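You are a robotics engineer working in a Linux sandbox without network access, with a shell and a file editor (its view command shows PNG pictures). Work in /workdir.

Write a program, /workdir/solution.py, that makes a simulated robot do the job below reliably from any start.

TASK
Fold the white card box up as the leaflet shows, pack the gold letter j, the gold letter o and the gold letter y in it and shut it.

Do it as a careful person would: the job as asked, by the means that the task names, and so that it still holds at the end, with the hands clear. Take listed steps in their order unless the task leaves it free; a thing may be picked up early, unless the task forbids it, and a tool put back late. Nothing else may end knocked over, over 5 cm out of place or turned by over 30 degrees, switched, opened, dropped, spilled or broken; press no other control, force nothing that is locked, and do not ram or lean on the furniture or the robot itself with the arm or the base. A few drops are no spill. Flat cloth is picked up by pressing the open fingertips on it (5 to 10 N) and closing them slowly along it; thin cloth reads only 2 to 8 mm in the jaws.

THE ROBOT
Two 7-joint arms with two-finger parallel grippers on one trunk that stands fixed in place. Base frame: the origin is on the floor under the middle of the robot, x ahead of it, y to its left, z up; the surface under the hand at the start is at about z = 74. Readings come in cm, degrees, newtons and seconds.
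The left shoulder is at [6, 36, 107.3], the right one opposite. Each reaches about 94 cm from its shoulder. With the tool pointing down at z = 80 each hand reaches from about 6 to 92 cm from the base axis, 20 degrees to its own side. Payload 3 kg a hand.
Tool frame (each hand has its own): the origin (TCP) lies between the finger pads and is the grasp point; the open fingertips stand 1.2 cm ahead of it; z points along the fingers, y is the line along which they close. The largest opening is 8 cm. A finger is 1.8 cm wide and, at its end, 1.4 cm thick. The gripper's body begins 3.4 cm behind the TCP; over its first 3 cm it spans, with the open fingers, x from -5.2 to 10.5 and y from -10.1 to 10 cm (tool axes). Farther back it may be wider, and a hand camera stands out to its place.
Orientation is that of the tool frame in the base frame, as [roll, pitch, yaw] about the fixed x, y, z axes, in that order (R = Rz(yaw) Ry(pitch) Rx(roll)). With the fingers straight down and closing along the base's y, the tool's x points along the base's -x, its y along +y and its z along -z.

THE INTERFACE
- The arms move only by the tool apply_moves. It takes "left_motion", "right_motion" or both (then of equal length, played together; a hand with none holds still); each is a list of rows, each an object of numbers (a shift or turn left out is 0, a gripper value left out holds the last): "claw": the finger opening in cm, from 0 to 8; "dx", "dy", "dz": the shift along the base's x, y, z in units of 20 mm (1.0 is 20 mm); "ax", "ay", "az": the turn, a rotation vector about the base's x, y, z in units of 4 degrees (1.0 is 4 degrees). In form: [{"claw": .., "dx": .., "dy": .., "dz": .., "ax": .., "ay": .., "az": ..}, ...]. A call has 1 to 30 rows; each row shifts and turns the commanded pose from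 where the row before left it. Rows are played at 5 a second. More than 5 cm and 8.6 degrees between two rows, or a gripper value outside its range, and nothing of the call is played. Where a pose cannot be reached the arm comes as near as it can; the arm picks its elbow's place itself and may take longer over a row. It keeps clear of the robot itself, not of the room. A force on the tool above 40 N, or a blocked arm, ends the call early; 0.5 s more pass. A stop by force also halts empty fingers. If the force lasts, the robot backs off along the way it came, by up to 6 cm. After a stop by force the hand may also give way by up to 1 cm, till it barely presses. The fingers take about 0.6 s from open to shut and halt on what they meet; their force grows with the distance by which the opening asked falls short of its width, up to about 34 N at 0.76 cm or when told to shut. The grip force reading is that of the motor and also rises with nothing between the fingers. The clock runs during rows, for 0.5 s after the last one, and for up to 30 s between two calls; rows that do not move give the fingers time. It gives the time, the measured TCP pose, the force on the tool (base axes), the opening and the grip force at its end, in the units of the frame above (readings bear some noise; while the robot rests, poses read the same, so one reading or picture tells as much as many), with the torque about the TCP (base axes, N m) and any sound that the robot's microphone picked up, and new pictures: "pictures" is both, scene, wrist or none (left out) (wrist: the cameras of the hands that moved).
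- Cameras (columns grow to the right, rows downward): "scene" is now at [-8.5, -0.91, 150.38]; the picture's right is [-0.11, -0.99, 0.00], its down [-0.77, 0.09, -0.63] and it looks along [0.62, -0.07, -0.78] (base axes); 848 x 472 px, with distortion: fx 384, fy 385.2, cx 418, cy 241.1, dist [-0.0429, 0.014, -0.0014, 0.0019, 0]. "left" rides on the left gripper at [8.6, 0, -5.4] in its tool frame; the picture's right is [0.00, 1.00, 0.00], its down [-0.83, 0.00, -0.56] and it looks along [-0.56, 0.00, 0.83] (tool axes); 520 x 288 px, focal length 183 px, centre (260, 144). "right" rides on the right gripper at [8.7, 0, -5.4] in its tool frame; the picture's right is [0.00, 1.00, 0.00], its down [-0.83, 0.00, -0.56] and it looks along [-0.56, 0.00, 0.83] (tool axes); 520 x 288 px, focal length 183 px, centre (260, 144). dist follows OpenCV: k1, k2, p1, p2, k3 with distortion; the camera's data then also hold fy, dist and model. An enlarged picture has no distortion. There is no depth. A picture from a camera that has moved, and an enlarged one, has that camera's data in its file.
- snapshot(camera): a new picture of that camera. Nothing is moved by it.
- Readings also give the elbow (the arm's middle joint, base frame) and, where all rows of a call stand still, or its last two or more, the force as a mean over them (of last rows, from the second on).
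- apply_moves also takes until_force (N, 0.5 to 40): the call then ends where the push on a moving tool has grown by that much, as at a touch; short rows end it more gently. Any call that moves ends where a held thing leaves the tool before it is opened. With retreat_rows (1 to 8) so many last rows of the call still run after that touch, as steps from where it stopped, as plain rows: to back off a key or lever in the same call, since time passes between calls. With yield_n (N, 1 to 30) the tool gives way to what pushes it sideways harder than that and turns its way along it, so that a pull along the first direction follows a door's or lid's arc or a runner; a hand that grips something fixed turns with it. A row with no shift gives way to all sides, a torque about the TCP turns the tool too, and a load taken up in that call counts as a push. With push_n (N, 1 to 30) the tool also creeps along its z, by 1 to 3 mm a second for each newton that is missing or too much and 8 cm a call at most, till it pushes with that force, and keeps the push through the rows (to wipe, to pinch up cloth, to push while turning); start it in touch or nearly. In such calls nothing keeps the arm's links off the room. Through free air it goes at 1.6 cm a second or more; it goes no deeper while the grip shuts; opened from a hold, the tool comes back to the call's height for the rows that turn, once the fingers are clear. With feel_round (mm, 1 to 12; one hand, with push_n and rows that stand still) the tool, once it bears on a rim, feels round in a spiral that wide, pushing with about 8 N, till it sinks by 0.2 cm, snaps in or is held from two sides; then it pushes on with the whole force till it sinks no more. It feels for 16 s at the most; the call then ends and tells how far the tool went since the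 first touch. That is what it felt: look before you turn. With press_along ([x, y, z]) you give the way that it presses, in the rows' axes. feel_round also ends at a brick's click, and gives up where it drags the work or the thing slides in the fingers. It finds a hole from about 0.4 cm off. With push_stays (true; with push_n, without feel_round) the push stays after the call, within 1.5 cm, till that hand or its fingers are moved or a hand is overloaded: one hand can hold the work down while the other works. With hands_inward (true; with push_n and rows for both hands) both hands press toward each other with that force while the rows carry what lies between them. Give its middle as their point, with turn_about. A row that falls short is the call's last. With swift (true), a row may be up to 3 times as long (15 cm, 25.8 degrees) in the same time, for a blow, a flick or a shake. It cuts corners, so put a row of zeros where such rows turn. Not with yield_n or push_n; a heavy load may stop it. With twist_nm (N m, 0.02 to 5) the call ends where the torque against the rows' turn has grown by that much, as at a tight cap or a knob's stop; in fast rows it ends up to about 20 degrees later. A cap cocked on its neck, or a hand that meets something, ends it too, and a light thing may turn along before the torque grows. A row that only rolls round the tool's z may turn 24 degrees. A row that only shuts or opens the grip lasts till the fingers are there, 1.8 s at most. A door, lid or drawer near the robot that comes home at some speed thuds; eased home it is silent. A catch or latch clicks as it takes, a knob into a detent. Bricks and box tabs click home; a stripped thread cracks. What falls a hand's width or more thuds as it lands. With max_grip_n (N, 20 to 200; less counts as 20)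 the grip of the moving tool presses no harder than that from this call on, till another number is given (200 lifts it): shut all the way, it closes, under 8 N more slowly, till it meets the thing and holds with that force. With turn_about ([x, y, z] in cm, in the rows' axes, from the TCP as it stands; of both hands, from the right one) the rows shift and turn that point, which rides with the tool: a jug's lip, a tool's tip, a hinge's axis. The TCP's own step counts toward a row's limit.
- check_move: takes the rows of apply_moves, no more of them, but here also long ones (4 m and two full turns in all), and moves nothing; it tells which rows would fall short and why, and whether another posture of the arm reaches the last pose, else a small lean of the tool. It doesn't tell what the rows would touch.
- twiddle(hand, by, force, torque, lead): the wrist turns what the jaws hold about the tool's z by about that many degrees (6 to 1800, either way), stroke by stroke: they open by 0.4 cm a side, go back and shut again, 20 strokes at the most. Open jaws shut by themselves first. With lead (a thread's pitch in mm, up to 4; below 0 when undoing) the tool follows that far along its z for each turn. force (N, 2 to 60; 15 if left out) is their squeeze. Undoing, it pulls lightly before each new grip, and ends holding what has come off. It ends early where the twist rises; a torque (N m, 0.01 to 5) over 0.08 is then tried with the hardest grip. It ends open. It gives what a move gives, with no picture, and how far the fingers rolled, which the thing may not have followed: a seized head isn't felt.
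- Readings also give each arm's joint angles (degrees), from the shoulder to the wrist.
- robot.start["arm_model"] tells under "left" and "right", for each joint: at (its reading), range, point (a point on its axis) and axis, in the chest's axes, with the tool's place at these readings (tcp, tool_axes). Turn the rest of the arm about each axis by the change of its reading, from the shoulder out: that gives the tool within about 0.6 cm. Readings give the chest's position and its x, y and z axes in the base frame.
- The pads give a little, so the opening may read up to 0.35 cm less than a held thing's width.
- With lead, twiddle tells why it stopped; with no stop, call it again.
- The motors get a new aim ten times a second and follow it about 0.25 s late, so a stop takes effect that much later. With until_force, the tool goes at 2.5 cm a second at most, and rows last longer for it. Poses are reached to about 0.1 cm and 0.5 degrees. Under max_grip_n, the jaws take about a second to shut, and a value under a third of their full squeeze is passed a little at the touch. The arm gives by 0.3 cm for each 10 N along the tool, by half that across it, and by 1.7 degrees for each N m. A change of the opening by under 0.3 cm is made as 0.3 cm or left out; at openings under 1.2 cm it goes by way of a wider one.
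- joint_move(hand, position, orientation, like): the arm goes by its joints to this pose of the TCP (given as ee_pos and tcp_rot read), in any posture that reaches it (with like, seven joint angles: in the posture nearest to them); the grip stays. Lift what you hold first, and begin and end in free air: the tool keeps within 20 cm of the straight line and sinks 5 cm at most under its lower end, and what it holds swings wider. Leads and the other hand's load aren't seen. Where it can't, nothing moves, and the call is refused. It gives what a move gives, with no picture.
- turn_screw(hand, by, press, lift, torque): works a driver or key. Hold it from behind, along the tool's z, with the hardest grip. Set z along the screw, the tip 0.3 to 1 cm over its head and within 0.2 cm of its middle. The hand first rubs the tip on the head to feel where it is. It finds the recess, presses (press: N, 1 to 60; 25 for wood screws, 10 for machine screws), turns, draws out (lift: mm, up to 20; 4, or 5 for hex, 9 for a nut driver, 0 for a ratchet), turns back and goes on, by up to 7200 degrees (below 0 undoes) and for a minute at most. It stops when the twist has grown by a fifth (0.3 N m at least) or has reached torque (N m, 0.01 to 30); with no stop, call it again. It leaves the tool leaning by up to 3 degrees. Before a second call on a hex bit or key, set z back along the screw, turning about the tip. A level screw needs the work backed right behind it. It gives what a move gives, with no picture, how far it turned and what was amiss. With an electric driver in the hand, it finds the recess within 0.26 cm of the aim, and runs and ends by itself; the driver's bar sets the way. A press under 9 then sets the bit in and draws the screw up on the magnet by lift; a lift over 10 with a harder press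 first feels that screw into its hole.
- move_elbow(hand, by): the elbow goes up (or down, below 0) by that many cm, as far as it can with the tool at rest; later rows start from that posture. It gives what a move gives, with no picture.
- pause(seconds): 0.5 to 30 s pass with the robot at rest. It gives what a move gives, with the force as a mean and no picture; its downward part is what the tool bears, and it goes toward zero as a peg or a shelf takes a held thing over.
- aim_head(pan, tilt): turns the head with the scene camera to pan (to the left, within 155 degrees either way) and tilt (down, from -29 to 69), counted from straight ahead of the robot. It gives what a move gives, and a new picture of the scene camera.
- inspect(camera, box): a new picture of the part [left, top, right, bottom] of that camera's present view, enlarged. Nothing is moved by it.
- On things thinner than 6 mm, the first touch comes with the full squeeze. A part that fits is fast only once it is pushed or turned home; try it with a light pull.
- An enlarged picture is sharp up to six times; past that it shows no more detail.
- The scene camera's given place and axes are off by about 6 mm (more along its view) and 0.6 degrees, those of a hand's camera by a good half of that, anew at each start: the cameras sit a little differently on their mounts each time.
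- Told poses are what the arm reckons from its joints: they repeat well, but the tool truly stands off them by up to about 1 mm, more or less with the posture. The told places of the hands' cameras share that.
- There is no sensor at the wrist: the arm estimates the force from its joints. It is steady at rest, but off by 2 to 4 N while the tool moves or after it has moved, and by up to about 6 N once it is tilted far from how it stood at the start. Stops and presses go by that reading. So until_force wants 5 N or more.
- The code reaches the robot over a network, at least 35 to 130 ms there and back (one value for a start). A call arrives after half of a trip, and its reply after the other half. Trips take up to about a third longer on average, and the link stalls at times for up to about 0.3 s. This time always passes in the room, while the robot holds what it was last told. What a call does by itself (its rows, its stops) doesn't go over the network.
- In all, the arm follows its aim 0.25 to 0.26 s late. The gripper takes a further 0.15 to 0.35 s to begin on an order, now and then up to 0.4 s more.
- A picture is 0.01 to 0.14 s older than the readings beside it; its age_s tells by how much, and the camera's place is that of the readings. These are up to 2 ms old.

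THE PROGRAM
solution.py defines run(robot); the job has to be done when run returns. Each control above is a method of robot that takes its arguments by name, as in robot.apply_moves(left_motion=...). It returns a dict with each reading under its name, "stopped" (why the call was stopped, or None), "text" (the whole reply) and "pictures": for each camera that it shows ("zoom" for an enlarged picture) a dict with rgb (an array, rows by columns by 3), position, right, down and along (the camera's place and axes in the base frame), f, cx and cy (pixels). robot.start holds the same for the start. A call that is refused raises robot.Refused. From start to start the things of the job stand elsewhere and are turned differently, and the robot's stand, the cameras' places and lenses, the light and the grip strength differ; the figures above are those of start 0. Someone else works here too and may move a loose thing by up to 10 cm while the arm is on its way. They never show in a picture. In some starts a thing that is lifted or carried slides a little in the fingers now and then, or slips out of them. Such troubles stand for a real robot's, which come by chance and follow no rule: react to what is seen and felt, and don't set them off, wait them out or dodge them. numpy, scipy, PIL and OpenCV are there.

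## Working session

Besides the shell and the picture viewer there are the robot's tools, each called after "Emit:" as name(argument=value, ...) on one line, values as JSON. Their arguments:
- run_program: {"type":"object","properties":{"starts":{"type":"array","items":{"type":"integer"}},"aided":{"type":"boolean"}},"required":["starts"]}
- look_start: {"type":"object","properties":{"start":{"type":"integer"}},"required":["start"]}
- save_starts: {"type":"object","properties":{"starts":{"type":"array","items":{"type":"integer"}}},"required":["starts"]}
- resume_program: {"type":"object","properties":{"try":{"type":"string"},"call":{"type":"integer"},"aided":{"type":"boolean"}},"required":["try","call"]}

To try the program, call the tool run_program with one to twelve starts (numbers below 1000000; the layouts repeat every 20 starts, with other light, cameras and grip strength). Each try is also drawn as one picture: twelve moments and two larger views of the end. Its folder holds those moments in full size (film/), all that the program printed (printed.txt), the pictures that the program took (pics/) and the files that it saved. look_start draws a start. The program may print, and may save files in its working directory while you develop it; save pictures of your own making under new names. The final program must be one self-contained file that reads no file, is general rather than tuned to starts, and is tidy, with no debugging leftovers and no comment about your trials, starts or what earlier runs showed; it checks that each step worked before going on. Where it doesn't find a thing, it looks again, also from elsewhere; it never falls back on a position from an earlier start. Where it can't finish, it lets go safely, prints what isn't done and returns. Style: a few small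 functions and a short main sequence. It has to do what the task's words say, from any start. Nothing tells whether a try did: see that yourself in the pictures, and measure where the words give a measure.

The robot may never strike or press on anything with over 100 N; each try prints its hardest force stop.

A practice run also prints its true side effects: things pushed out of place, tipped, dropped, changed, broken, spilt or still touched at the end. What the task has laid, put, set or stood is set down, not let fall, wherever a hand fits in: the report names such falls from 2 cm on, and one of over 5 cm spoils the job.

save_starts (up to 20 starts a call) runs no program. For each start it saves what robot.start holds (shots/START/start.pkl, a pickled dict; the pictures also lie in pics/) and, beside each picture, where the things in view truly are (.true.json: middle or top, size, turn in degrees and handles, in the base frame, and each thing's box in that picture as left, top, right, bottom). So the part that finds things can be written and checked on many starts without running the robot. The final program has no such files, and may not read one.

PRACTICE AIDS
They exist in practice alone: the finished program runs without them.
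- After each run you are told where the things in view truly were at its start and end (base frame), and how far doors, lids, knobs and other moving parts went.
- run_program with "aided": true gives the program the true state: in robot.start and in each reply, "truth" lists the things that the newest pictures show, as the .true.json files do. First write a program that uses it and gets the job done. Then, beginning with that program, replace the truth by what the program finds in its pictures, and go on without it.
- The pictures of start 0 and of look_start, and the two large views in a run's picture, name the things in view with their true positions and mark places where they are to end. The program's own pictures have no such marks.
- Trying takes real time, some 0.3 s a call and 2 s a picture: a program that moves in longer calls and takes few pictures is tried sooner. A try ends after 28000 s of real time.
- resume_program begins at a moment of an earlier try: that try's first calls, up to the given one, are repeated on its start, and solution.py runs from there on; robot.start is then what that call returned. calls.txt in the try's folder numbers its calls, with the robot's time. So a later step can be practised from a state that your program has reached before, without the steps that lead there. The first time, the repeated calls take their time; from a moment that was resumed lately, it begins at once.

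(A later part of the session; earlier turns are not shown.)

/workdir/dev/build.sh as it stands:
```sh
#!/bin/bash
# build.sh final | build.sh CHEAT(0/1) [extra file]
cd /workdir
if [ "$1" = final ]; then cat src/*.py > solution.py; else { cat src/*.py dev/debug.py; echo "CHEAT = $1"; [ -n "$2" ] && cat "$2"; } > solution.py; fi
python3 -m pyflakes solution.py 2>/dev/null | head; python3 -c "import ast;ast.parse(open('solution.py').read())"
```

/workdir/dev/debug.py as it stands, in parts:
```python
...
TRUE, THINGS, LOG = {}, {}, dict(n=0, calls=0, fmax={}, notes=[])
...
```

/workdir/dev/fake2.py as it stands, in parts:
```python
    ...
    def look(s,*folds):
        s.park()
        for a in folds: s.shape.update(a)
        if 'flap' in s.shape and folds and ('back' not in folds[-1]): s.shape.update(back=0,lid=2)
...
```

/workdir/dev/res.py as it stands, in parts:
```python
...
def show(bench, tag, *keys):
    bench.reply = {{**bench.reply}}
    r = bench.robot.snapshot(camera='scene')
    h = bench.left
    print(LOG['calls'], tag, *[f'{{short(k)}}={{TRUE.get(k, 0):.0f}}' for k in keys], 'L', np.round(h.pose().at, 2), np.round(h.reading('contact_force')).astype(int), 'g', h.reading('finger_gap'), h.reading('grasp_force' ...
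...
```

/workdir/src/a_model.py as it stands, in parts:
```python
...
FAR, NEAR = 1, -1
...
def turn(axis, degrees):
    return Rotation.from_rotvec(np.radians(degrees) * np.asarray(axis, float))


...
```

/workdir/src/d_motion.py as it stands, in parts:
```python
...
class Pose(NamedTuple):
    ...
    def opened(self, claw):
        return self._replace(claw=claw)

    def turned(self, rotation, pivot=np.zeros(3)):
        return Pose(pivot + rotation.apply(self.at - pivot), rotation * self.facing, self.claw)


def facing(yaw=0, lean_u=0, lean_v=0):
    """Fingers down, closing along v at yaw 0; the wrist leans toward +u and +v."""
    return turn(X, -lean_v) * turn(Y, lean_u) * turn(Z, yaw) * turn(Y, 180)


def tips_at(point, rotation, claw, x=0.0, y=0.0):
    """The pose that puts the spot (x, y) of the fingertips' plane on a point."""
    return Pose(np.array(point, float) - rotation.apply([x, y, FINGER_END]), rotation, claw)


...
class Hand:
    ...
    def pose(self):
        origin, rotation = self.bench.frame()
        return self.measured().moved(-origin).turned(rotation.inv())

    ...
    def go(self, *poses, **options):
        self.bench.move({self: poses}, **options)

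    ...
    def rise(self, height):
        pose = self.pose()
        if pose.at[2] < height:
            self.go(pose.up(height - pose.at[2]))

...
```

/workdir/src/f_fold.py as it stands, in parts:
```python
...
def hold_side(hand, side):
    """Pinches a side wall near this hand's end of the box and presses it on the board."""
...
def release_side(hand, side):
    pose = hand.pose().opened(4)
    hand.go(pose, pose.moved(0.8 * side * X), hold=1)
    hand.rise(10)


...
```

Emit:
resume_program(try="064_start20", call=146, aided=true)

```text
start 20: the program ran to its end; ended at 406 s after 36 calls; force stops 0; side effects: none; picture: runs/065_start20/film.png
truly, at the start (base frame, cm): white card box middle [56.5, -11.9, 75.3], turned 177.0 degrees; gold letter j middle [72.7, 12.4, 76.0], turned -86.0 degrees; white card box inside top [56.5, -12.1, 75.5], turned 177.0 degrees; gold letter o middle [58.1, 14.6, 76.0], turned -97.0 degrees; gold letter y middle [49.2, 15.1, 76.0], turned -148.0 degrees; red t-shirt middle [76.0, 37.5, 77.6], its own corners (two of the hem, then the upper outer ends) [[75.6, 45.4, 74.5], [76.4, 38.2, 74.5], [66.2, 32.6, 74.5], [83.7, 43.0, 74.5]], the middle of its top edge [73.7, 29.1, 74.9], 20% lying open; shirt basket middle [75.1, 37.8, 78.0], turned -180.0 degrees; white card box inner wall middle [57.3, 4.8, 75.3], turned to -0.0 degrees (shut 90.0, open 0.0); white card box wall top middle [57.2, 1.9, 75.3], turned to -0.0 degrees (shut 90.0, open 0.0); white card box back wall middle [56.0, -22.7, 75.3], turned to -0.0 degrees (shut 90.0, open 0.0); white card box right back ear middle [44.7, -22.1, 75.3], turned to 0.0 degrees (shut 90.0, open 0.0); white card box lid middle [55.5, -33.0, 75.3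], turned to 0.0 degrees (shut 90.0, open 0.0); white card box right lid wing middle [45.3, -32.9, 75.3], turned to 0.0 degrees (shut 90.0, open 0.0); white card box front wall middle [57.0, -1.1, 75.3], turned to -0.0 degrees (shut 90.0, open 0.0); white card box right side middle [45.2, -11.4, 75.3], turned to -0.0 degrees (shut 90.0, open 0.0); white card box left back ear middle [67.3, -23.2, 75.3], turned to 0.0 degrees (shut 90.0, open 0.0)
truly, at the end (base frame, cm): white card box middle [52.7, -12.3, 75.3], turned 179.0 degrees; gold letter j middle [72.7, 12.4, 76.0], turned -86.0 degrees; white card box inside top [52.7, -12.5, 75.5], turned 179.0 degrees; gold letter o middle [58.1, 14.5, 76.0], turned -97.0 degrees; gold letter y middle [49.2, 15.1, 76.0], turned -148.0 degrees; white card box inner wall middle [52.8, -3.3, 81.1], turned to 70.9 degrees (shut 90.0, open 0.0); white card box wall top middle [52.8, -0.9, 79.9], turned to 37.6 degrees (shut 90.0, open 0.0); white card box front wall middle [52.8, -2.5, 77.4], turned to 51.9 degrees (shut 90.0, open 0.0); white card box right front ear middle [46.8, -4.3, 78.3], turned to 87.6 degrees (shut 90.0, open 0.0); white card box left front ear middle [58.7, -4.3, 78.2], turned to 85.8 degrees (shut 90.0, open 0.0); white card box lid middle [52.4, -33.4, 75.4], turned to -0.2 degrees (shut 90.0, open 0.0); white card box right side middle [43.8, -12.2, 78.0], turned to 84.6 degrees (shut 90.0, open 0.0); white card box left side middle [61.5, -12.4, 78.0], turned to 85.8 degrees (shut 90.0, open 0.0); white card box lid flap middle [52.3, -43.3, 75.4], turned to 0.0 degrees (shut 90.0, open 0.0); white card box right lid wing middle [42.2, -33.7, 75.4], turned to 0.0 degrees (shut 90.0, open 0.0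); white card box left lid wing middle [62.7, -33.9, 75.4], turned to 0.8 degrees (shut 90.0, open 0.0)
truly, parts that move: white card box inner wall turns from 90 (shut) to 0 (open) degrees: -0 at the start, -0 to 122.1 on the way, 70.9 at the end; white card box wall top turns from 90 (shut) to 0 (open) degrees: -0 at the start, -0.4 to 71.3 on the way, 37.6 at the end; white card box back wall turns from 90 (shut) to 0 (open) degrees: -0 at the start, -0.3 to 0.4 on the way, 0.2 at the end; white card box right back ear turns from 90 (shut) to 0 (open) degrees: 0 at the start, -15.9 to 151.4 on the way, 87.8 at the end; white card box lid turns from 90 (shut) to 0 (open) degrees: 0 at the start, -0.2 to 0.1 on the way, -0.2 at the end; white card box right lid wing turns from 90 (shut) to 0 (open) degrees: 0 at the start, 0 to 0 on the way, 0 at the end; white card box front wall turns from 90 (shut) to 0 (open) degrees: -0 at the start, -0.1 to 90.6 on the way, 51.9 at the end; white card box right side turns from 90 (shut) to 0 (open) degrees: -0 at the start, -2.2 to 143.4 on the way, 84.6 at the end
```

```bash
cd /workdir; cat runs/065*/log.txt | cut -c1-220
```

```text
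152 swept front=91 rim=26 inner=51 L [-4.28  7.44  6.25] [3 3 4] g 4.78 0.4
154 up front=89 rim=32 inner=111 L [-4.27  6.87  4.15] [ 1 -1  9] g 3.01 1.7
156 down front=90 rim=35 inner=116 L [-4.26  6.84  2.83] [ 1 -1  4] g 3.13 1.3
158 palm1.0 front=90 rim=39 inner=115 L [-4.23  6.86  2.64] [-1  0 14] g 3.13 1.5
160 palm0.7 front=90 rim=47 inner=107 L [-4.2   6.78  2.57] [ 2 -2 16] g 3.1 0.5
163 2.2 front=90 rim=45 inner=118 L [-4.21  7.38  2.66] [3 2 3] g 2.14 2.8 run:1235 stopped in row 5 (left hand): the held thing left the tool; th
165 sq front=90 rim=57 inner=122 L [-4.23  7.8   2.55] [0 8 4] g 0.92 33.6
167 sq front=90 rim=59 inner=120 L [-4.22  7.79  2.54] [2 3 0] g 0.9 33.5
169 sq front=90 rim=60 inner=120 L [-4.24  7.69  2.58] [ 1  4 -1] g 1.08 38.1
171 loose front=90 rim=54 inner=120 L [-4.26  7.71  2.57] [ 1 -2  2] g 1.38 1.1
173 palm front=90 rim=60 inner=115 L [-4.22  7.72  2.5 ] [ 0  0 12] g 1.36 0.6
175 palm shut front=90 rim=71 inner=109 L [-4.2   7.86  2.4 ] [-1  5 14] g 0.9 38.1
182 t406 look a358 front=52 rim=38 inner=71 mv 0.2,0.0,-0 err -0.09 -0.08 0.3 rim:43/38 inner:64/71 lF16@run:1233
```

```bash
cd /workdir; python3 dev/res.py 064_start20 146 <<'EOF'
def at(v, z, lean, gap):
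    return tips_at([-4.2, v, z], facing(0, 0, lean), gap, y=gap / 2)
K = ('front', 'rim', 'inner')
hand = bench.left
hold_side(bench.right, FAR)
hand.go(at(22.5, 12, 28, 4.8), at(22.5, 4.6, 28, 4.8))
hand.go(at(19, 4.6, 28, 4.8), at(14, 3.7, 38, 4.8), at(11, 3.4, 40, 4.8), at(8.45, 3.6, 40, 4.8), step=1, hold=3)
hand.go(at(8.45, 3.2, 30, 4.5), at(8.45, 3, 20, 4.2), at(8.45, 2.8, 10, 3.8), at(8.45, 2.4, 5, 3.2), step=1, hold=3)
hand.go(at(8.45, 1.3, 4, 3.2), at(8.4, 1.3, 4, 2.2), step=1, hold=3)
show(bench, '2.2', *K)
hand.go(at(8.35, 1.3, 4, 1.6).opened(0), step=1, hold=3)
show(bench, 'sq', *K)
hand.go(at(8.35, 1.3, 0, 1.0).opened(1.3), step=.5, hold=3)
hand.go(at(8.35, 0.2, 0, 1.0).opened(1.3), step=.2, hold=3)
show(bench, 'palm', *K)
hand.go(at(8.35, 0.2, 0, 1.0).opened(0), step=.2, hold=5)
show(bench, 'palm shut', *K)
hand.go(at(8.45, 0.5, -8, 1.0).opened(0), step=.2, hold=5)
show(bench, 'lean', *K)
hand.go(at(8.35, 1.3, 0, 1.0).opened(2.5), at(8.3, 3, 0, 0.9).opened(2.5), hold=1)
hand.rise(10)
release_side(bench.right, FAR)
bench.look({'front': 90, 'rim': 80, 'inner': 100})
EOF
```

```text
146 t357 raise_front_wall a390 front=44 rim=11 inner=22 mv 0.2,-0.3,0 err -0.06 
```

Emit:
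resume_program(try="064_start20", call=146, aided=true)

```text
start 20: the program ran to its end; ended at 384 s after 13 calls; force stops 1, the hardest at 40 N; side effects: letter box inner is still touched; letter box left side is still touched; letter box roll is still touched; picture: runs/066_start20/film.png
truly, at the start (base frame, cm): white card box middle [56.5, -11.9, 75.3], turned 177.0 degrees; gold letter j middle [72.7, 12.4, 76.0], turned -86.0 degrees; white card box inside top [56.5, -12.1, 75.5], turned 177.0 degrees; gold letter o middle [58.1, 14.6, 76.0], turned -97.0 degrees; gold letter y middle [49.2, 15.1, 76.0], turned -148.0 degrees; red t-shirt middle [76.0, 37.5, 77.6], its own corners (two of the hem, then the upper outer ends) [[75.6, 45.4, 74.5], [76.4, 38.2, 74.5], [66.2, 32.6, 74.5], [83.7, 43.0, 74.5]], the middle of its top edge [73.7, 29.1, 74.9], 20% lying open; shirt basket middle [75.1, 37.8, 78.0], turned -180.0 degrees; white card box inner wall middle [57.3, 4.8, 75.3], turned to -0.0 degrees (shut 90.0, open 0.0); white card box wall top middle [57.2, 1.9, 75.3], turned to -0.0 degrees (shut 90.0, open 0.0); white card box back wall middle [56.0, -22.7, 75.3], turned to -0.0 degrees (shut 90.0, open 0.0); white card box right back ear middle [44.7, -22.1, 75.3], turned to 0.0 degrees (shut 90.0, open 0.0); white card box lid middle [55.5, -33.0, 75.3], turned to 0.0 degrees (shut 90.0, open 0.0); white card box right lid wing middle [45.3, -32.9, 75.3], turned to 0.0 degrees (shut 90.0, open 0.0); white card box front wall middle [57.0, -1.1, 75.3], turned to -0.0 degrees (shut 90.0, open 0.0); white card box right side middle [45.2, -11.4, 75.3], turned to -0.0 degrees (shut 90.0, open 0.0); white card box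 left back ear middle [67.3, -23.2, 75.3], turned to 0.0 degrees (shut 90.0, open 0.0)
truly, at the end (base frame, cm): white card box middle [52.7, -12.3, 75.3], turned 180.0 degrees; gold letter j middle [72.7, 12.4, 76.0], turned -86.0 degrees; white card box inside top [52.7, -12.5, 75.5], turned 180.0 degrees; gold letter o middle [58.1, 14.5, 76.0], turned -97.0 degrees; gold letter y middle [49.2, 15.1, 76.0], turned -148.0 degrees; white card box right front ear middle [46.9, -4.5, 78.1], turned to 89.6 degrees (shut 90.0, open 0.0); white card box inner wall middle [52.7, -5.0, 78.3], turned to 110.2 degrees (shut 90.0, open 0.0); white card box left side middle [61.3, -12.4, 78.0], turned to 90.3 degrees (shut 90.0, open 0.0); white card box left back ear middle [58.3, -20.4, 78.0], turned to 86.1 degrees (shut 90.0, open 0.0); packing board middle [67.2, -15.1, 74.6], turned -93.0 degrees; white card box right side middle [44.0, -12.3, 78.0], turned to 88.1 degrees (shut 90.0, open 0.0); white card box left front ear middle [58.5, -4.5, 78.0], turned to 89.6 degrees (shut 90.0, open 0.0); white card box back wall middle [52.6, -23.2, 75.3], turned to 0.0 degrees (shut 90.0, open 0.0); white card box right back ear middle [46.8, -20.2, 78.1], turned to 87.8 degrees (shut 90.0, open 0.0); white card box left lid wing middle [62.8, -33.9, 75.4], turned to 0.2 degrees (shut 90.0, open 0.0); white card box lid middle [52.5, -33.5, 75.3], turned to -0.0 degrees (shut 90.0, open 0.0)
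truly, parts that move: white card box inner wall turns from 90 (shut) to 0 (open) degrees: -0 at the start, -0 to 123.5 on the way, 110.2 at the end; white card box wall top turns from 90 (shut) to 0 (open) degrees: -0 at the start, -0 to 67.1 on the way, 67.1 at the end; white card box back wall turns from 90 (shut) to 0 (open) degrees: -0 at the start, -0.1 to 0.1 on the way, 0 at the end; white card box right back ear turns from 90 (shut) to 0 (open) degrees: 0 at the start, 0 to 87.9 on the way, 87.8 at the end; white card box lid turns from 90 (shut) to 0 (open) degrees: 0 at the start, -0.1 to 0 on the way, -0 at the end; white card box right lid wing turns from 90 (shut) to 0 (open) degrees: 0 at the start, 0 to 0 on the way, 0 at the end; white card box front wall turns from 90 (shut) to 0 (open) degrees: -0 at the start, -0 to 90.6 on the way, 90.2 at the end; white card box right side turns from 90 (shut) to 0 (open) degrees: -0 at the start, -0 to 88.2 on the way, 88.1 at the end
Not finished: stopped in row 9 (left hand): the force on the tool passed its limit at 40 N
```

```bash
cd /workdir; cat runs/066*/log.txt | cut -c1-220
```

```text
155 2.2 front=90 rim=43 inner=120 L [-4.21  7.36  2.64] [1 1 7] g 2.23 0.8 run:1227 stopped in row 6 (left hand): the held thing left the tool; th
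157 sq front=91 rim=56 inner=123 L [-4.17  7.85  2.57] [1 4 4] g 0.92 37.5
Not finished: stopped in row 9 (left hand): the force on the tool passed its limit at 40 N (the readings are from after the stop); the commanded pose is now the measured one
```

```bash
cd /workdir; python3 dev/res.py 064_start20 146 <<'EOF'
def at(v, z, lean, gap):
    return tips_at([-4.2, v, z], facing(0, 0, lean), gap, y=gap / 2)
K = ('front', 'rim', 'inner')
hand = bench.left
hold_side(bench.right, FAR)
hand.go(at(22.5, 12, 28, 4.8), at(22.5, 4.6, 28, 4.8))
hand.go(at(19, 4.6, 28, 4.8), at(14, 3.7, 38, 4.8), at(11, 3.4, 40, 4.8), at(8.45, 3.6, 40, 4.8), step=1, hold=3)
hand.go(at(8.45, 3.2, 30, 4.5), at(8.45, 3, 20, 4.2), at(8.45, 2.8, 10, 3.8), at(8.45, 2.4, 5, 3.2), step=1, hold=3)
hand.go(at(8.45, 1.5, 4, 3.2), at(8.4, 1.5, 4, 2.2), step=1, hold=3)
hand.go(at(8.35, 1.5, 0, 1.2).opened(0), step=1, hold=3)
show(bench, 'sq', *K)
hand.go(at(8.35, 1.5, 0, 1.0).opened(0.8), step=.5, hold=5)
show(bench, 'light', *K)
hand.go(hand.pose(), hold=12, push_n=24, press_along=[0, 0, -1])
show(bench, 'palm', *K)
hand.go(hand.pose().opened(0), hold=5)
show(bench, 'shut', *K)
hand.go(at(8.35, 1.4, -3, 1).opened(0), at(8.45, 1.5, -10, 1.1).opened(0), step=1, hold=3)
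show(bench, 'lean', *K)
hand.go(at(8.35, 1.5, 0, 1.0).opened(2.5), at(8.3, 3, 0, 0.9).opened(2.5), hold=1)
hand.rise(10)
release_side(bench.right, FAR)
bench.look({'front': 90, 'rim': 80, 'inner': 100})
EOF
```

```text
146 t357 raise_front_wall a390 front=44 rim=11 inner=22 mv 0.2,-0.3,0 err -0.06 
```

Emit:
resume_program(try="064_start20", call=146, aided=true)

```text
start 20: the program ran to its end; ended at 399 s after 25 calls; force stops 0; side effects: none; picture: runs/067_start20/film.png
truly, at the start (base frame, cm): white card box middle [56.5, -11.9, 75.3], turned 177.0 degrees; gold letter j middle [72.7, 12.4, 76.0], turned -86.0 degrees; white card box inside top [56.5, -12.1, 75.5], turned 177.0 degrees; gold letter o middle [58.1, 14.6, 76.0], turned -97.0 degrees; gold letter y middle [49.2, 15.1, 76.0], turned -148.0 degrees; red t-shirt middle [76.0, 37.5, 77.6], its own corners (two of the hem, then the upper outer ends) [[75.6, 45.4, 74.5], [76.4, 38.2, 74.5], [66.2, 32.6, 74.5], [83.7, 43.0, 74.5]], the middle of its top edge [73.7, 29.1, 74.9], 20% lying open; shirt basket middle [75.1, 37.8, 78.0], turned -180.0 degrees; white card box inner wall middle [57.3, 4.8, 75.3], turned to -0.0 degrees (shut 90.0, open 0.0); white card box wall top middle [57.2, 1.9, 75.3], turned to -0.0 degrees (shut 90.0, open 0.0); white card box back wall middle [56.0, -22.7, 75.3], turned to -0.0 degrees (shut 90.0, open 0.0); white card box right back ear middle [44.7, -22.1, 75.3], turned to 0.0 degrees (shut 90.0, open 0.0); white card box lid middle [55.5, -33.0, 75.3], turned to 0.0 degrees (shut 90.0, open 0.0); white card box right lid wing middle [45.3, -32.9, 75.3], turned to 0.0 degrees (shut 90.0, open 0.0); white card box front wall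 middle [57.0, -1.1, 75.3], turned to -0.0 degrees (shut 90.0, open 0.0); white card box right side middle [45.2, -11.4, 75.3], turned to -0.0 degrees (shut 90.0, open 0.0); white card box left back ear middle [67.3, -23.2, 75.3], turned to 0.0 degrees (shut 90.0, open 0.0)
truly, at the end (base frame, cm): white card box middle [52.6, -12.3, 75.3], turned 179.0 degrees; gold letter j middle [72.7, 12.4, 76.0], turned -86.0 degrees; white card box inside top [52.6, -12.5, 75.5], turned 179.0 degrees; gold letter o middle [58.1, 14.5, 76.0], turned -97.0 degrees; gold letter y middle [49.2, 15.1, 76.0], turned -148.0 degrees; white card box inner wall middle [52.8, -3.3, 81.1], turned to 69.8 degrees (shut 90.0, open 0.0); white card box wall top middle [52.8, -0.9, 79.9], turned to 37.6 degrees (shut 90.0, open 0.0); white card box front wall middle [52.8, -2.5, 77.4], turned to 51.8 degrees (shut 90.0, open 0.0); white card box right front ear middle [46.8, -4.3, 78.3], turned to 88.1 degrees (shut 90.0, open 0.0); white card box left front ear middle [58.7, -4.4, 78.2], turned to 85.8 degrees (shut 90.0, open 0.0); white card box lid middle [52.4, -33.4, 75.4], turned to -0.2 degrees (shut 90.0, open 0.0); white card box right side middle [43.7, -12.2, 78.0], turned to 84.6 degrees (shut 90.0, open 0.0); white card box left side middle [61.5, -12.4, 78.0], turned to 85.8 degrees (shut 90.0, open 0.0); white card box lid flap middle [52.3, -43.3, 75.4], turned to 0.0 degrees (shut 90.0, open 0.0); white card box right lid wing middle [42.1, -33.7, 75.4], turned to 0.0 degrees (shut 90.0, open 0.0); white card box left lid wing middle [62.6, -33.9, 75.4], turned to 0.9 degrees (shut 90.0, open 0.0)
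truly, parts that move: white card box inner wall turns from 90 (shut) to 0 (open) degrees: -0 at the start, -0 to 122.4 on the way, 69.8 at the end; white card box wall top turns from 90 (shut) to 0 (open) degrees: -0 at the start, -0 to 71.2 on the way, 37.6 at the end; white card box back wall turns from 90 (shut) to 0 (open) degrees: -0 at the start, -0 to 0.2 on the way, 0.2 at the end; white card box right back ear turns from 90 (shut) to 0 (open) degrees: 0 at the start, 0 to 87.9 on the way, 87.8 at the end; white card box lid turns from 90 (shut) to 0 (open) degrees: 0 at the start, -0.2 to 0 on the way, -0.2 at the end; white card box right lid wing turns from 90 (shut) to 0 (open) degrees: 0 at the start, 0 to 0 on the way, 0 at the end; white card box front wall turns from 90 (shut) to 0 (open) degrees: -0 at the start, -0 to 90.6 on the way, 51.8 at the end; white card box right side turns from 90 (shut) to 0 (open) degrees: -0 at the start, -0 to 88.4 on the way, 84.6 at the end
```

```bash
cd /workdir; cat runs/067*/log.txt | cut -c1-220
```

```text
156 sq front=91 rim=57 inner=122 L [-4.16  7.86  2.67] [3 5 0] g 0.87 37.6 run:1227 stopped in row 5 (left hand): the held thing left the tool; th
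158 light front=90 rim=59 inner=120 L [-4.17  7.86  2.7 ] [4 0 1] g 0.92 9.8
160 palm front=90 rim=62 inner=118 L [-4.13  7.84  2.48] [-4  7 22] g 0.92 9.6
162 shut front=90 rim=62 inner=118 L [-4.12  7.83  2.47] [-5  8 22] g 0.87 37.8
164 lean front=90 rim=71 inner=109 L [-4.12  7.75  2.4 ] [-3 11 21] g 1.08 38.4
171 t399 look a355 front=52 rim=38 inner=70 mv 0.1,0.0,-0 err -0.01 -0.10 0.3 rim:49/38 inner:58/70 lF24@run:1234
```

```bash
cd /workdir; python3 dev/res.py 064_start20 146 <<'EOF'
def at(v, z, lean, gap):
    return tips_at([-4.2, v, z], facing(0, 0, lean), gap, y=gap / 2)
K = ('front', 'rim', 'inner')
hand = bench.left
P = dict(push_n=26, press_along=[0, 0, -1], push_stays=True)
hold_side(bench.right, FAR)
hand.go(at(22.5, 12, 28, 4.8), at(22.5, 4.6, 28, 4.8))
hand.go(at(19, 4.6, 28, 4.8), at(14, 3.7, 38, 4.8), at(11, 3.4, 40, 4.8), at(8.45, 3.6, 40, 4.8), step=1, hold=3)
hand.go(at(8.45, 3.2, 30, 4.5), at(8.45, 3, 20, 4.2), at(8.45, 2.8, 10, 3.8), at(8.45, 2.4, 5, 3.2), step=1, hold=3)
hand.go(at(8.45, 1.5, 4, 3.2), at(8.4, 1.5, 4, 2.2), step=1, hold=3)
hand.go(at(8.35, 1.5, 0, 1.2).opened(0), step=1, hold=3)
show(bench, 'sq', *K)
hand.go(hand.pose().opened(0.8), hold=6, **P)
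show(bench, 'press', *K)
hand.go(hand.pose().opened(2.0), hold=14, **P)
show(bench, 'open', *K)
hand.go(hand.pose().opened(0.8), hold=10, **P)
show(bench, 'light', *K)
p = hand.pose()
hand.go(*[p.turned(turn(Y, a), p.at) for a in (4, 8, 4, 0, -4, -8, -4, 0)], hold=2, **P)
show(bench, 'rock', *K)
hand.go(hand.pose().opened(0), hold=5, **P)
show(bench, 'shut', *K)
hand.go(at(8.35, 1.4, -3, 1).opened(0), at(8.45, 1.5, -10, 1.1).opened(0), step=1, hold=3)
show(bench, 'lean', *K)
hand.go(at(8.35, 1.5, 0, 1.0).opened(2.5), at(8.3, 3, 0, 0.9).opened(2.5), hold=1)
hand.rise(10)
release_side(bench.right, FAR)
bench.look({'front': 90, 'rim': 80, 'inner': 100})
EOF
```

```text
146 t357 raise_front_wall a390 front=44 rim=11 inner=22 mv 0.2,-0.3,0 err -0.06 
```

Emit:
resume_program(try="064_start20", call=146, aided=true)

```text
start 20: the program ran to its end; ended at 380 s after 10 calls; force stops 1, the hardest at 40 N; side effects: letter box front is still touched; letter box inner is still touched; letter box left side is still touched; letter box roll is still touched; picture: runs/068_start20/film.png
truly, at the start (base frame, cm): white card box middle [56.5, -11.9, 75.3], turned 177.0 degrees; gold letter j middle [72.7, 12.4, 76.0], turned -86.0 degrees; white card box inside top [56.5, -12.1, 75.5], turned 177.0 degrees; gold letter o middle [58.1, 14.6, 76.0], turned -97.0 degrees; gold letter y middle [49.2, 15.1, 76.0], turned -148.0 degrees; red t-shirt middle [76.0, 37.5, 77.6], its own corners (two of the hem, then the upper outer ends) [[75.6, 45.4, 74.5], [76.4, 38.2, 74.5], [66.2, 32.6, 74.5], [83.7, 43.0, 74.5]], the middle of its top edge [73.7, 29.1, 74.9], 20% lying open; shirt basket middle [75.1, 37.8, 78.0], turned -180.0 degrees; white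 card box inner wall middle [57.3, 4.8, 75.3], turned to -0.0 degrees (shut 90.0, open 0.0); white card box wall top middle [57.2, 1.9, 75.3], turned to -0.0 degrees (shut 90.0, open 0.0); white card box back wall middle [56.0, -22.7, 75.3], turned to -0.0 degrees (shut 90.0, open 0.0); white card box right back ear middle [44.7, -22.1, 75.3], turned to 0.0 degrees (shut 90.0, open 0.0); white card box lid middle [55.5, -33.0, 75.3], turned to 0.0 degrees (shut 90.0, open 0.0); white card box right lid wing middle [45.3, -32.9, 75.3], turned to 0.0 degrees (shut 90.0, open 0.0); white card box front wall middle [57.0, -1.1, 75.3], turned to -0.0 degrees (shut 90.0, open 0.0); white card box right side middle [45.2, -11.4, 75.3], turned to -0.0 degrees (shut 90.0, open 0.0); white card box left back ear middle [67.3, -23.2, 75.3], turned to 0.0 degrees (shut 90.0, open 0.0)
truly, at the end (base frame, cm): white card box middle [52.5, -12.3, 75.4], turned 180.0 degrees; gold letter j middle [72.7, 12.4, 76.0], turned -86.0 degrees; white card box inside top [52.5, -12.4, 75.5], turned 180.0 degrees; gold letter o middle [58.1, 14.5, 76.0], turned -97.0 degrees; gold letter y middle [49.2, 15.1, 76.0], turned -148.0 degrees; white card box right front ear middle [46.8, -4.4, 78.1], turned to 90.0 degrees (shut 90.0, open 0.0); white card box front wall middle [52.6, -4.1, 78.0], turned to 90.5 degrees (shut 90.0, open 0.0); white card box inner wall middle [52.6, -4.7, 78.4], turned to 120.3 degrees (shut 90.0, open 0.0); white card box left side middle [61.2, -12.3, 78.0], turned to 90.0 degrees (shut 90.0, open 0.0); white card box left back ear middle [58.2, -20.3, 78.0], turned to 86.2 degrees (shut 90.0, open 0.0); packing board middle [67.2, -15.1, 74.6], turned -93.0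 degrees; white card box right side middle [43.8, -12.2, 78.0], turned to 87.8 degrees (shut 90.0, open 0.0); white card box left front ear middle [58.3, -4.5, 78.0], turned to 90.0 degrees (shut 90.0, open 0.0); white card box back wall middle [52.5, -23.1, 75.4], turned to -0.0 degrees (shut 90.0, open 0.0); white card box right back ear middle [46.7, -20.2, 78.1], turned to 87.8 degrees (shut 90.0, open 0.0); white card box left lid wing middle [62.6, -33.8, 75.4], turned to 0.2 degrees (shut 90.0, open 0.0)
truly, parts that move: white card box inner wall turns from 90 (shut) to 0 (open) degrees: -0 at the start, -0 to 122.1 on the way, 120.3 at the end; white card box wall top turns from 90 (shut) to 0 (open) degrees: -0 at the start, -0 to 59 on the way, 59 at the end; white card box back wall turns from 90 (shut) to 0 (open) degrees: -0 at the start, -0.1 to 0.1 on the way, -0 at the end; white card box right back ear turns from 90 (shut) to 0 (open) degrees: 0 at the start, 0 to 87.9 on the way, 87.8 at the end; white card box lid turns from 90 (shut) to 0 (open) degrees: 0 at the start, -0.1 to 0 on the way, -0.1 at the end; white card box right lid wing turns from 90 (shut) to 0 (open) degrees: 0 at the start, 0 to 0 on the way, 0 at the end; white card box front wall turns from 90 (shut) to 0 (open) degrees: -0 at the start, -0 to 90.6 on the way, 90.5 at the end; white card box right side turns from 90 (shut) to 0 (open) degrees: -0 at the start, -0 to 87.8 on the way, 87.8 at the end
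Not finished: stopped in row 3 (left hand): the force on the tool passed its limit at 40 N
```

```bash
cd /workdir; cat runs/068*/log.txt | cut -c1-220
```

```text
155 sq front=90 rim=57 inner=122 L [-4.26  7.91  2.78] [2 4 2] g 0.87 38.4
Not finished: stopped in row 3 (left hand): the force on the tool passed its limit at 40 N (the readings are from after the stop); the commanded pose is now the measured one
```

```bash
cd /workdir; grep -h "inner=" runs/06[034]*/log.txt | cut -c1-130 | sed 's/ mv.*err/ err/' | grep -v "front=52" | awk '{print $1,$3,$5,$6,$7,$12,$13,$14}' | column -t | head -40; grep -c . runs/046*/printed.txt; tail -22 runs/046*/printed.txt | cut -c1-200; grep -h "click" runs/06[034]*/log.txt | grep -o "lock_front_wall:[0-9]* heard.\{30\}"
```

```text
17
l -4.2 6.9 2.5 e -0.0 0.1 -0.0 F -2 -3 1 g3.25 
    fw=90 iw=56 lbe=70 lfe=90 ls=90 rbe=74 rfe=90 rs=90 wt=98 @0.1,0.0,0
l -4.2 7.3 2.4 e 0.0 -0.0 -0.1 F -0 -5 -2 g2.48 
    fw=89 iw=64 lbe=70 lfe=90 ls=90 rbe=74 rfe=90 rs=90 wt=96 @0.1,0.1,-1
l -4.2 7.7 2.5 e 0.0 0.3 0.0 F -7 4 6 g0.90 
    fw=90 iw=108 lbe=70 lfe=90 ls=90 rbe=74 rfe=90 rs=88 wt=72 @0.2,-0.1,0
l -4.2 7.8 2.6 e 0.0 0.1 -0.2 F 0 0 -2 g0.93 
    fw=90 iw=109 lbe=70 lfe=90 ls=90 rbe=74 rfe=90 rs=88 wt=71 @0.1,-0.1,0
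l -4.2 7.9 2.7 e 0.0 0.0 -0.3 F 2 -2 -3 g1.03 2deg 
    fw=90 iw=110 lbe=70 lfe=90 ls=90 rbe=74 rfe=90 rs=88 wt=70 @0.1,0.0,0 tilt1
l -4.2 8.0 2.8 e 0.0 -0.0 -0.2 F 0 -4 -1 g1.17 2deg 
    fw=90 iw=111 lbe=70 lfe=90 ls=91 rbe=74 rfe=90 rs=88 wt=69 @0.1,0.0,-1 tilt1
l -4.2 7.9 2.7 e 0.0 0.1 -0.2 F -4 -0 -1 g0.91 
   STOP  ['heard: click, click']
    fw=90 iw=99 lbe=70 lfe=90 ls=91 rbe=74 rfe=90 rs=89 wt=81 @0.1,0.0,0 tilt1
l -4.1 7.7 9.0 e 0.1 0.2 -0.2 F -2 0 -0 g3.01 
    fw=90 iw=98 lbe=70 lfe=90 ls=91 rbe=74 rfe=90 rs=89 wt=81 @0.1,0.0,0 tilt1
lock_front_wall:659 heard: click, click lock_front_wallbash: column: command not found
```

```bash
cd /workdir; python3 dev/res.py 064_start20 146 <<'EOF'
def at(v, z, lean, gap):
    return tips_at([-4.2, v, z], facing(0, 0, lean), gap, y=gap / 2)
K = ('front', 'rim', 'inner')
hand = bench.left
hold_side(bench.right, FAR)
hand.go(at(22.5, 12, 28, 4.8), at(22.5, 4.6, 28, 4.8))
hand.go(at(19, 4.6, 28, 4.8), at(14, 3.7, 38, 4.8), at(11, 3.4, 40, 4.8), at(8.45, 3.6, 40, 4.8), step=1, hold=3)
hand.go(at(8.45, 3.2, 30, 4.5), at(8.45, 3, 20, 4.2), at(8.45, 2.8, 10, 3.8), at(8.45, 2.4, 5, 3.2), step=1, hold=3)
hand.go(at(8.45, 1.5, 4, 3.2), at(8.4, 1.5, 4, 2.2), step=1, hold=3)
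hand.go(at(8.35, 1.4, 4, 1.2).opened(0), step=1, hold=3)
show(bench, 'sq', *K)
for z in (0.7, 0.6, 0.5):
    hand.go(at(8.35, 1.2, 4, 1.0).opened(1.3), step=.5, hold=3)
    hand.go(at(8.35, z, 4, 1.0).opened(1.3), step=.2, hold=3)
    show(bench, 'palm', *K)
    hand.go(at(8.35, z, 4, 1.0).opened(0), step=.2, hold=8)
    show(bench, 'shut', *K)
    hand.go(at(8.35, z, -3, 1.0).opened(0), step=.2, hold=2)
    show(bench, '-3', *K)
    hand.go(at(8.45, z + .1, -10, 1.1).opened(0), step=.2, hold=2)
    show(bench, '-10', *K)
    if TRUE['rim'] > 78: break
hand.go(at(8.35, 1.5, 0, 1.0).opened(2.5), at(8.3, 3, 0, 0.9).opened(2.5), hold=1)
hand.rise(10)
release_side(bench.right, FAR)
bench.look({'front': 90, 'rim': 80, 'inner': 100})
EOF
```

```text
146 t357 raise_front_wall a390 front=44 rim=11 inner=22 mv 0.2,-0.3,0 err -0.06 
```

Emit:
resume_program(try="064_start20", call=146, aided=true)

```text
start 20: the program ran to its end; ended at 407 s after 35 calls; force stops 0; side effects: none; picture: runs/069_start20/film.png
truly, at the start (base frame, cm): white card box middle [56.5, -11.9, 75.3], turned 177.0 degrees; gold letter j middle [72.7, 12.4, 76.0], turned -86.0 degrees; white card box inside top [56.5, -12.1, 75.5], turned 177.0 degrees; gold letter o middle [58.1, 14.6, 76.0], turned -97.0 degrees; gold letter y middle [49.2, 15.1, 76.0], turned -148.0 degrees; red t-shirt middle [76.0, 37.5, 77.6], its own corners (two of the hem, then the upper outer ends) [[75.6, 45.4, 74.5], [76.4, 38.2, 74.5], [66.2, 32.6, 74.5], [83.7, 43.0, 74.5]], the middle of its top edge [73.7, 29.1, 74.9], 20% lying open; shirt basket middle [75.1, 37.8, 78.0], turned -180.0 degrees; white card box inner wall middle [57.3, 4.8, 75.3], turned to -0.0 degrees (shut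 90.0, open 0.0); white card box wall top middle [57.2, 1.9, 75.3], turned to -0.0 degrees (shut 90.0, open 0.0); white card box back wall middle [56.0, -22.7, 75.3], turned to -0.0 degrees (shut 90.0, open 0.0); white card box right back ear middle [44.7, -22.1, 75.3], turned to 0.0 degrees (shut 90.0, open 0.0); white card box lid middle [55.5, -33.0, 75.3], turned to 0.0 degrees (shut 90.0, open 0.0); white card box right lid wing middle [45.3, -32.9, 75.3], turned to 0.0 degrees (shut 90.0, open 0.0); white card box front wall middle [57.0, -1.1, 75.3], turned to -0.0 degrees (shut 90.0, open 0.0); white card box right side middle [45.2, -11.4, 75.3], turned to -0.0 degrees (shut 90.0, open 0.0); white card box left back ear middle [67.3, -23.2, 75.3], turned to 0.0 degrees (shut 90.0, open 0.0)
truly, at the end (base frame, cm): white card box middle [52.7, -12.3, 75.3], turned 179.0 degrees; gold letter j middle [72.7, 12.4, 76.0], turned -86.0 degrees; white card box inside top [52.7, -12.5, 75.5], turned 179.0 degrees; gold letter o middle [58.1, 14.5, 76.0], turned -97.0 degrees; gold letter y middle [49.2, 15.1, 76.0], turned -148.0 degrees; white card box wall top middle [52.8, -4.4, 80.7], turned to 80.0 degrees (shut 90.0, open 0.0); white card box front wall middle [52.8, -4.1, 78.0], turned to 89.6 degrees (shut 90.0, open 0.0); white card box inner wall middle [52.8, -4.8, 78.2], turned to 99.1 degrees (shut 90.0, open 0.0); white card box lid middle [52.5, -33.4, 75.4], turned to -0.2 degrees (shut 90.0, open 0.0); white card box right side middle [44.0, -12.2, 78.0], turned to 88.9 degrees (shut 90.0, open 0.0); white card box left side middle [61.3, -12.4, 78.0], turned to 90.5 degrees (shut 90.0, open 0.0); white card box lid flap middle [52.4, -43.3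, 75.4], turned to 0.0 degrees (shut 90.0, open 0.0); white card box right lid wing middle [42.2, -33.7, 75.4], turned to 0.0 degrees (shut 90.0, open 0.0); white card box left lid wing middle [62.7, -33.9, 75.4], turned to 0.2 degrees (shut 90.0, open 0.0); white card box right back ear middle [46.8, -20.2, 78.1], turned to 87.8 degrees (shut 90.0, open 0.0); white card box left back ear middle [58.3, -20.4, 78.0], turned to 86.1 degrees (shut 90.0, open 0.0)
truly, parts that move: white card box inner wall turns from 90 (shut) to 0 (open) degrees: -0 at the start, -0 to 123.1 on the way, 99.1 at the end; white card box wall top turns from 90 (shut) to 0 (open) degrees: -0 at the start, -0 to 81 on the way, 80 at the end; white card box back wall turns from 90 (shut) to 0 (open) degrees: -0 at the start, -0.1 to 0.2 on the way, 0.1 at the end; white card box right back ear turns from 90 (shut) to 0 (open) degrees: 0 at the start, 0 to 87.9 on the way, 87.8 at the end; white card box lid turns from 90 (shut) to 0 (open) degrees: 0 at the start, -0.2 to 0 on the way, -0.2 at the end; white card box right lid wing turns from 90 (shut) to 0 (open) degrees: 0 at the start, 0 to 0 on the way, 0 at the end; white card box front wall turns from 90 (shut) to 0 (open) degrees: -0 at the start, -0 to 90.6 on the way, 89.6 at the end; white card box right side turns from 90 (shut) to 0 (open) degrees: -0 at the start, -0 to 88.9 on the way, 88.9 at the end
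```

```bash
cd /workdir; cat runs/069*/log.txt | cut -c1-160
```

```text
156 sq front=91 rim=56 inner=123 L [-4.16  7.95  2.66] [1 4 2] g 0.92 38.2 run:1227 stopped in row 5 (left hand): the held thing left the tool; th
159 palm front=90 rim=53 inner=120 L [-4.21  7.8   2.53] [ 1  4 18] g 1.38 2.7
161 shut front=90 rim=59 inner=121 L [-4.2   7.94  2.49] [ 0  5 17] g 0.92 38.2
163 -3 front=90 rim=64 inner=116 L [-4.19  7.92  2.46] [-4 14 19] g 0.9 38.3
165 -10 front=90 rim=69 inner=111 L [-4.19  7.86  2.41] [-2 11 18] g 1.08 37.3
168 palm front=90 rim=68 inner=107 L [-4.22  7.81  2.4 ] [ 1  2 14] g 1.33 1.1
170 shut front=90 rim=72 inner=108 L [-4.18  7.96  2.35] [ 0  4 15] g 0.94 38.1
172 -3 front=90 rim=78 inner=103 L [-4.18  7.92  2.32] [-2  9 15] g 0.92 36.6
174 -10 front=90 rim=81 inner=100 L [-4.19  7.84  2.28] [-3 14 19] g 1.08 38.1 run:1238 heard: click, click
181 t407 look a339 front=90 rim=80 inner=99 mv 0.2,0.0,-0 err -0.09 0.01 0.4  lF24@run:1238
```

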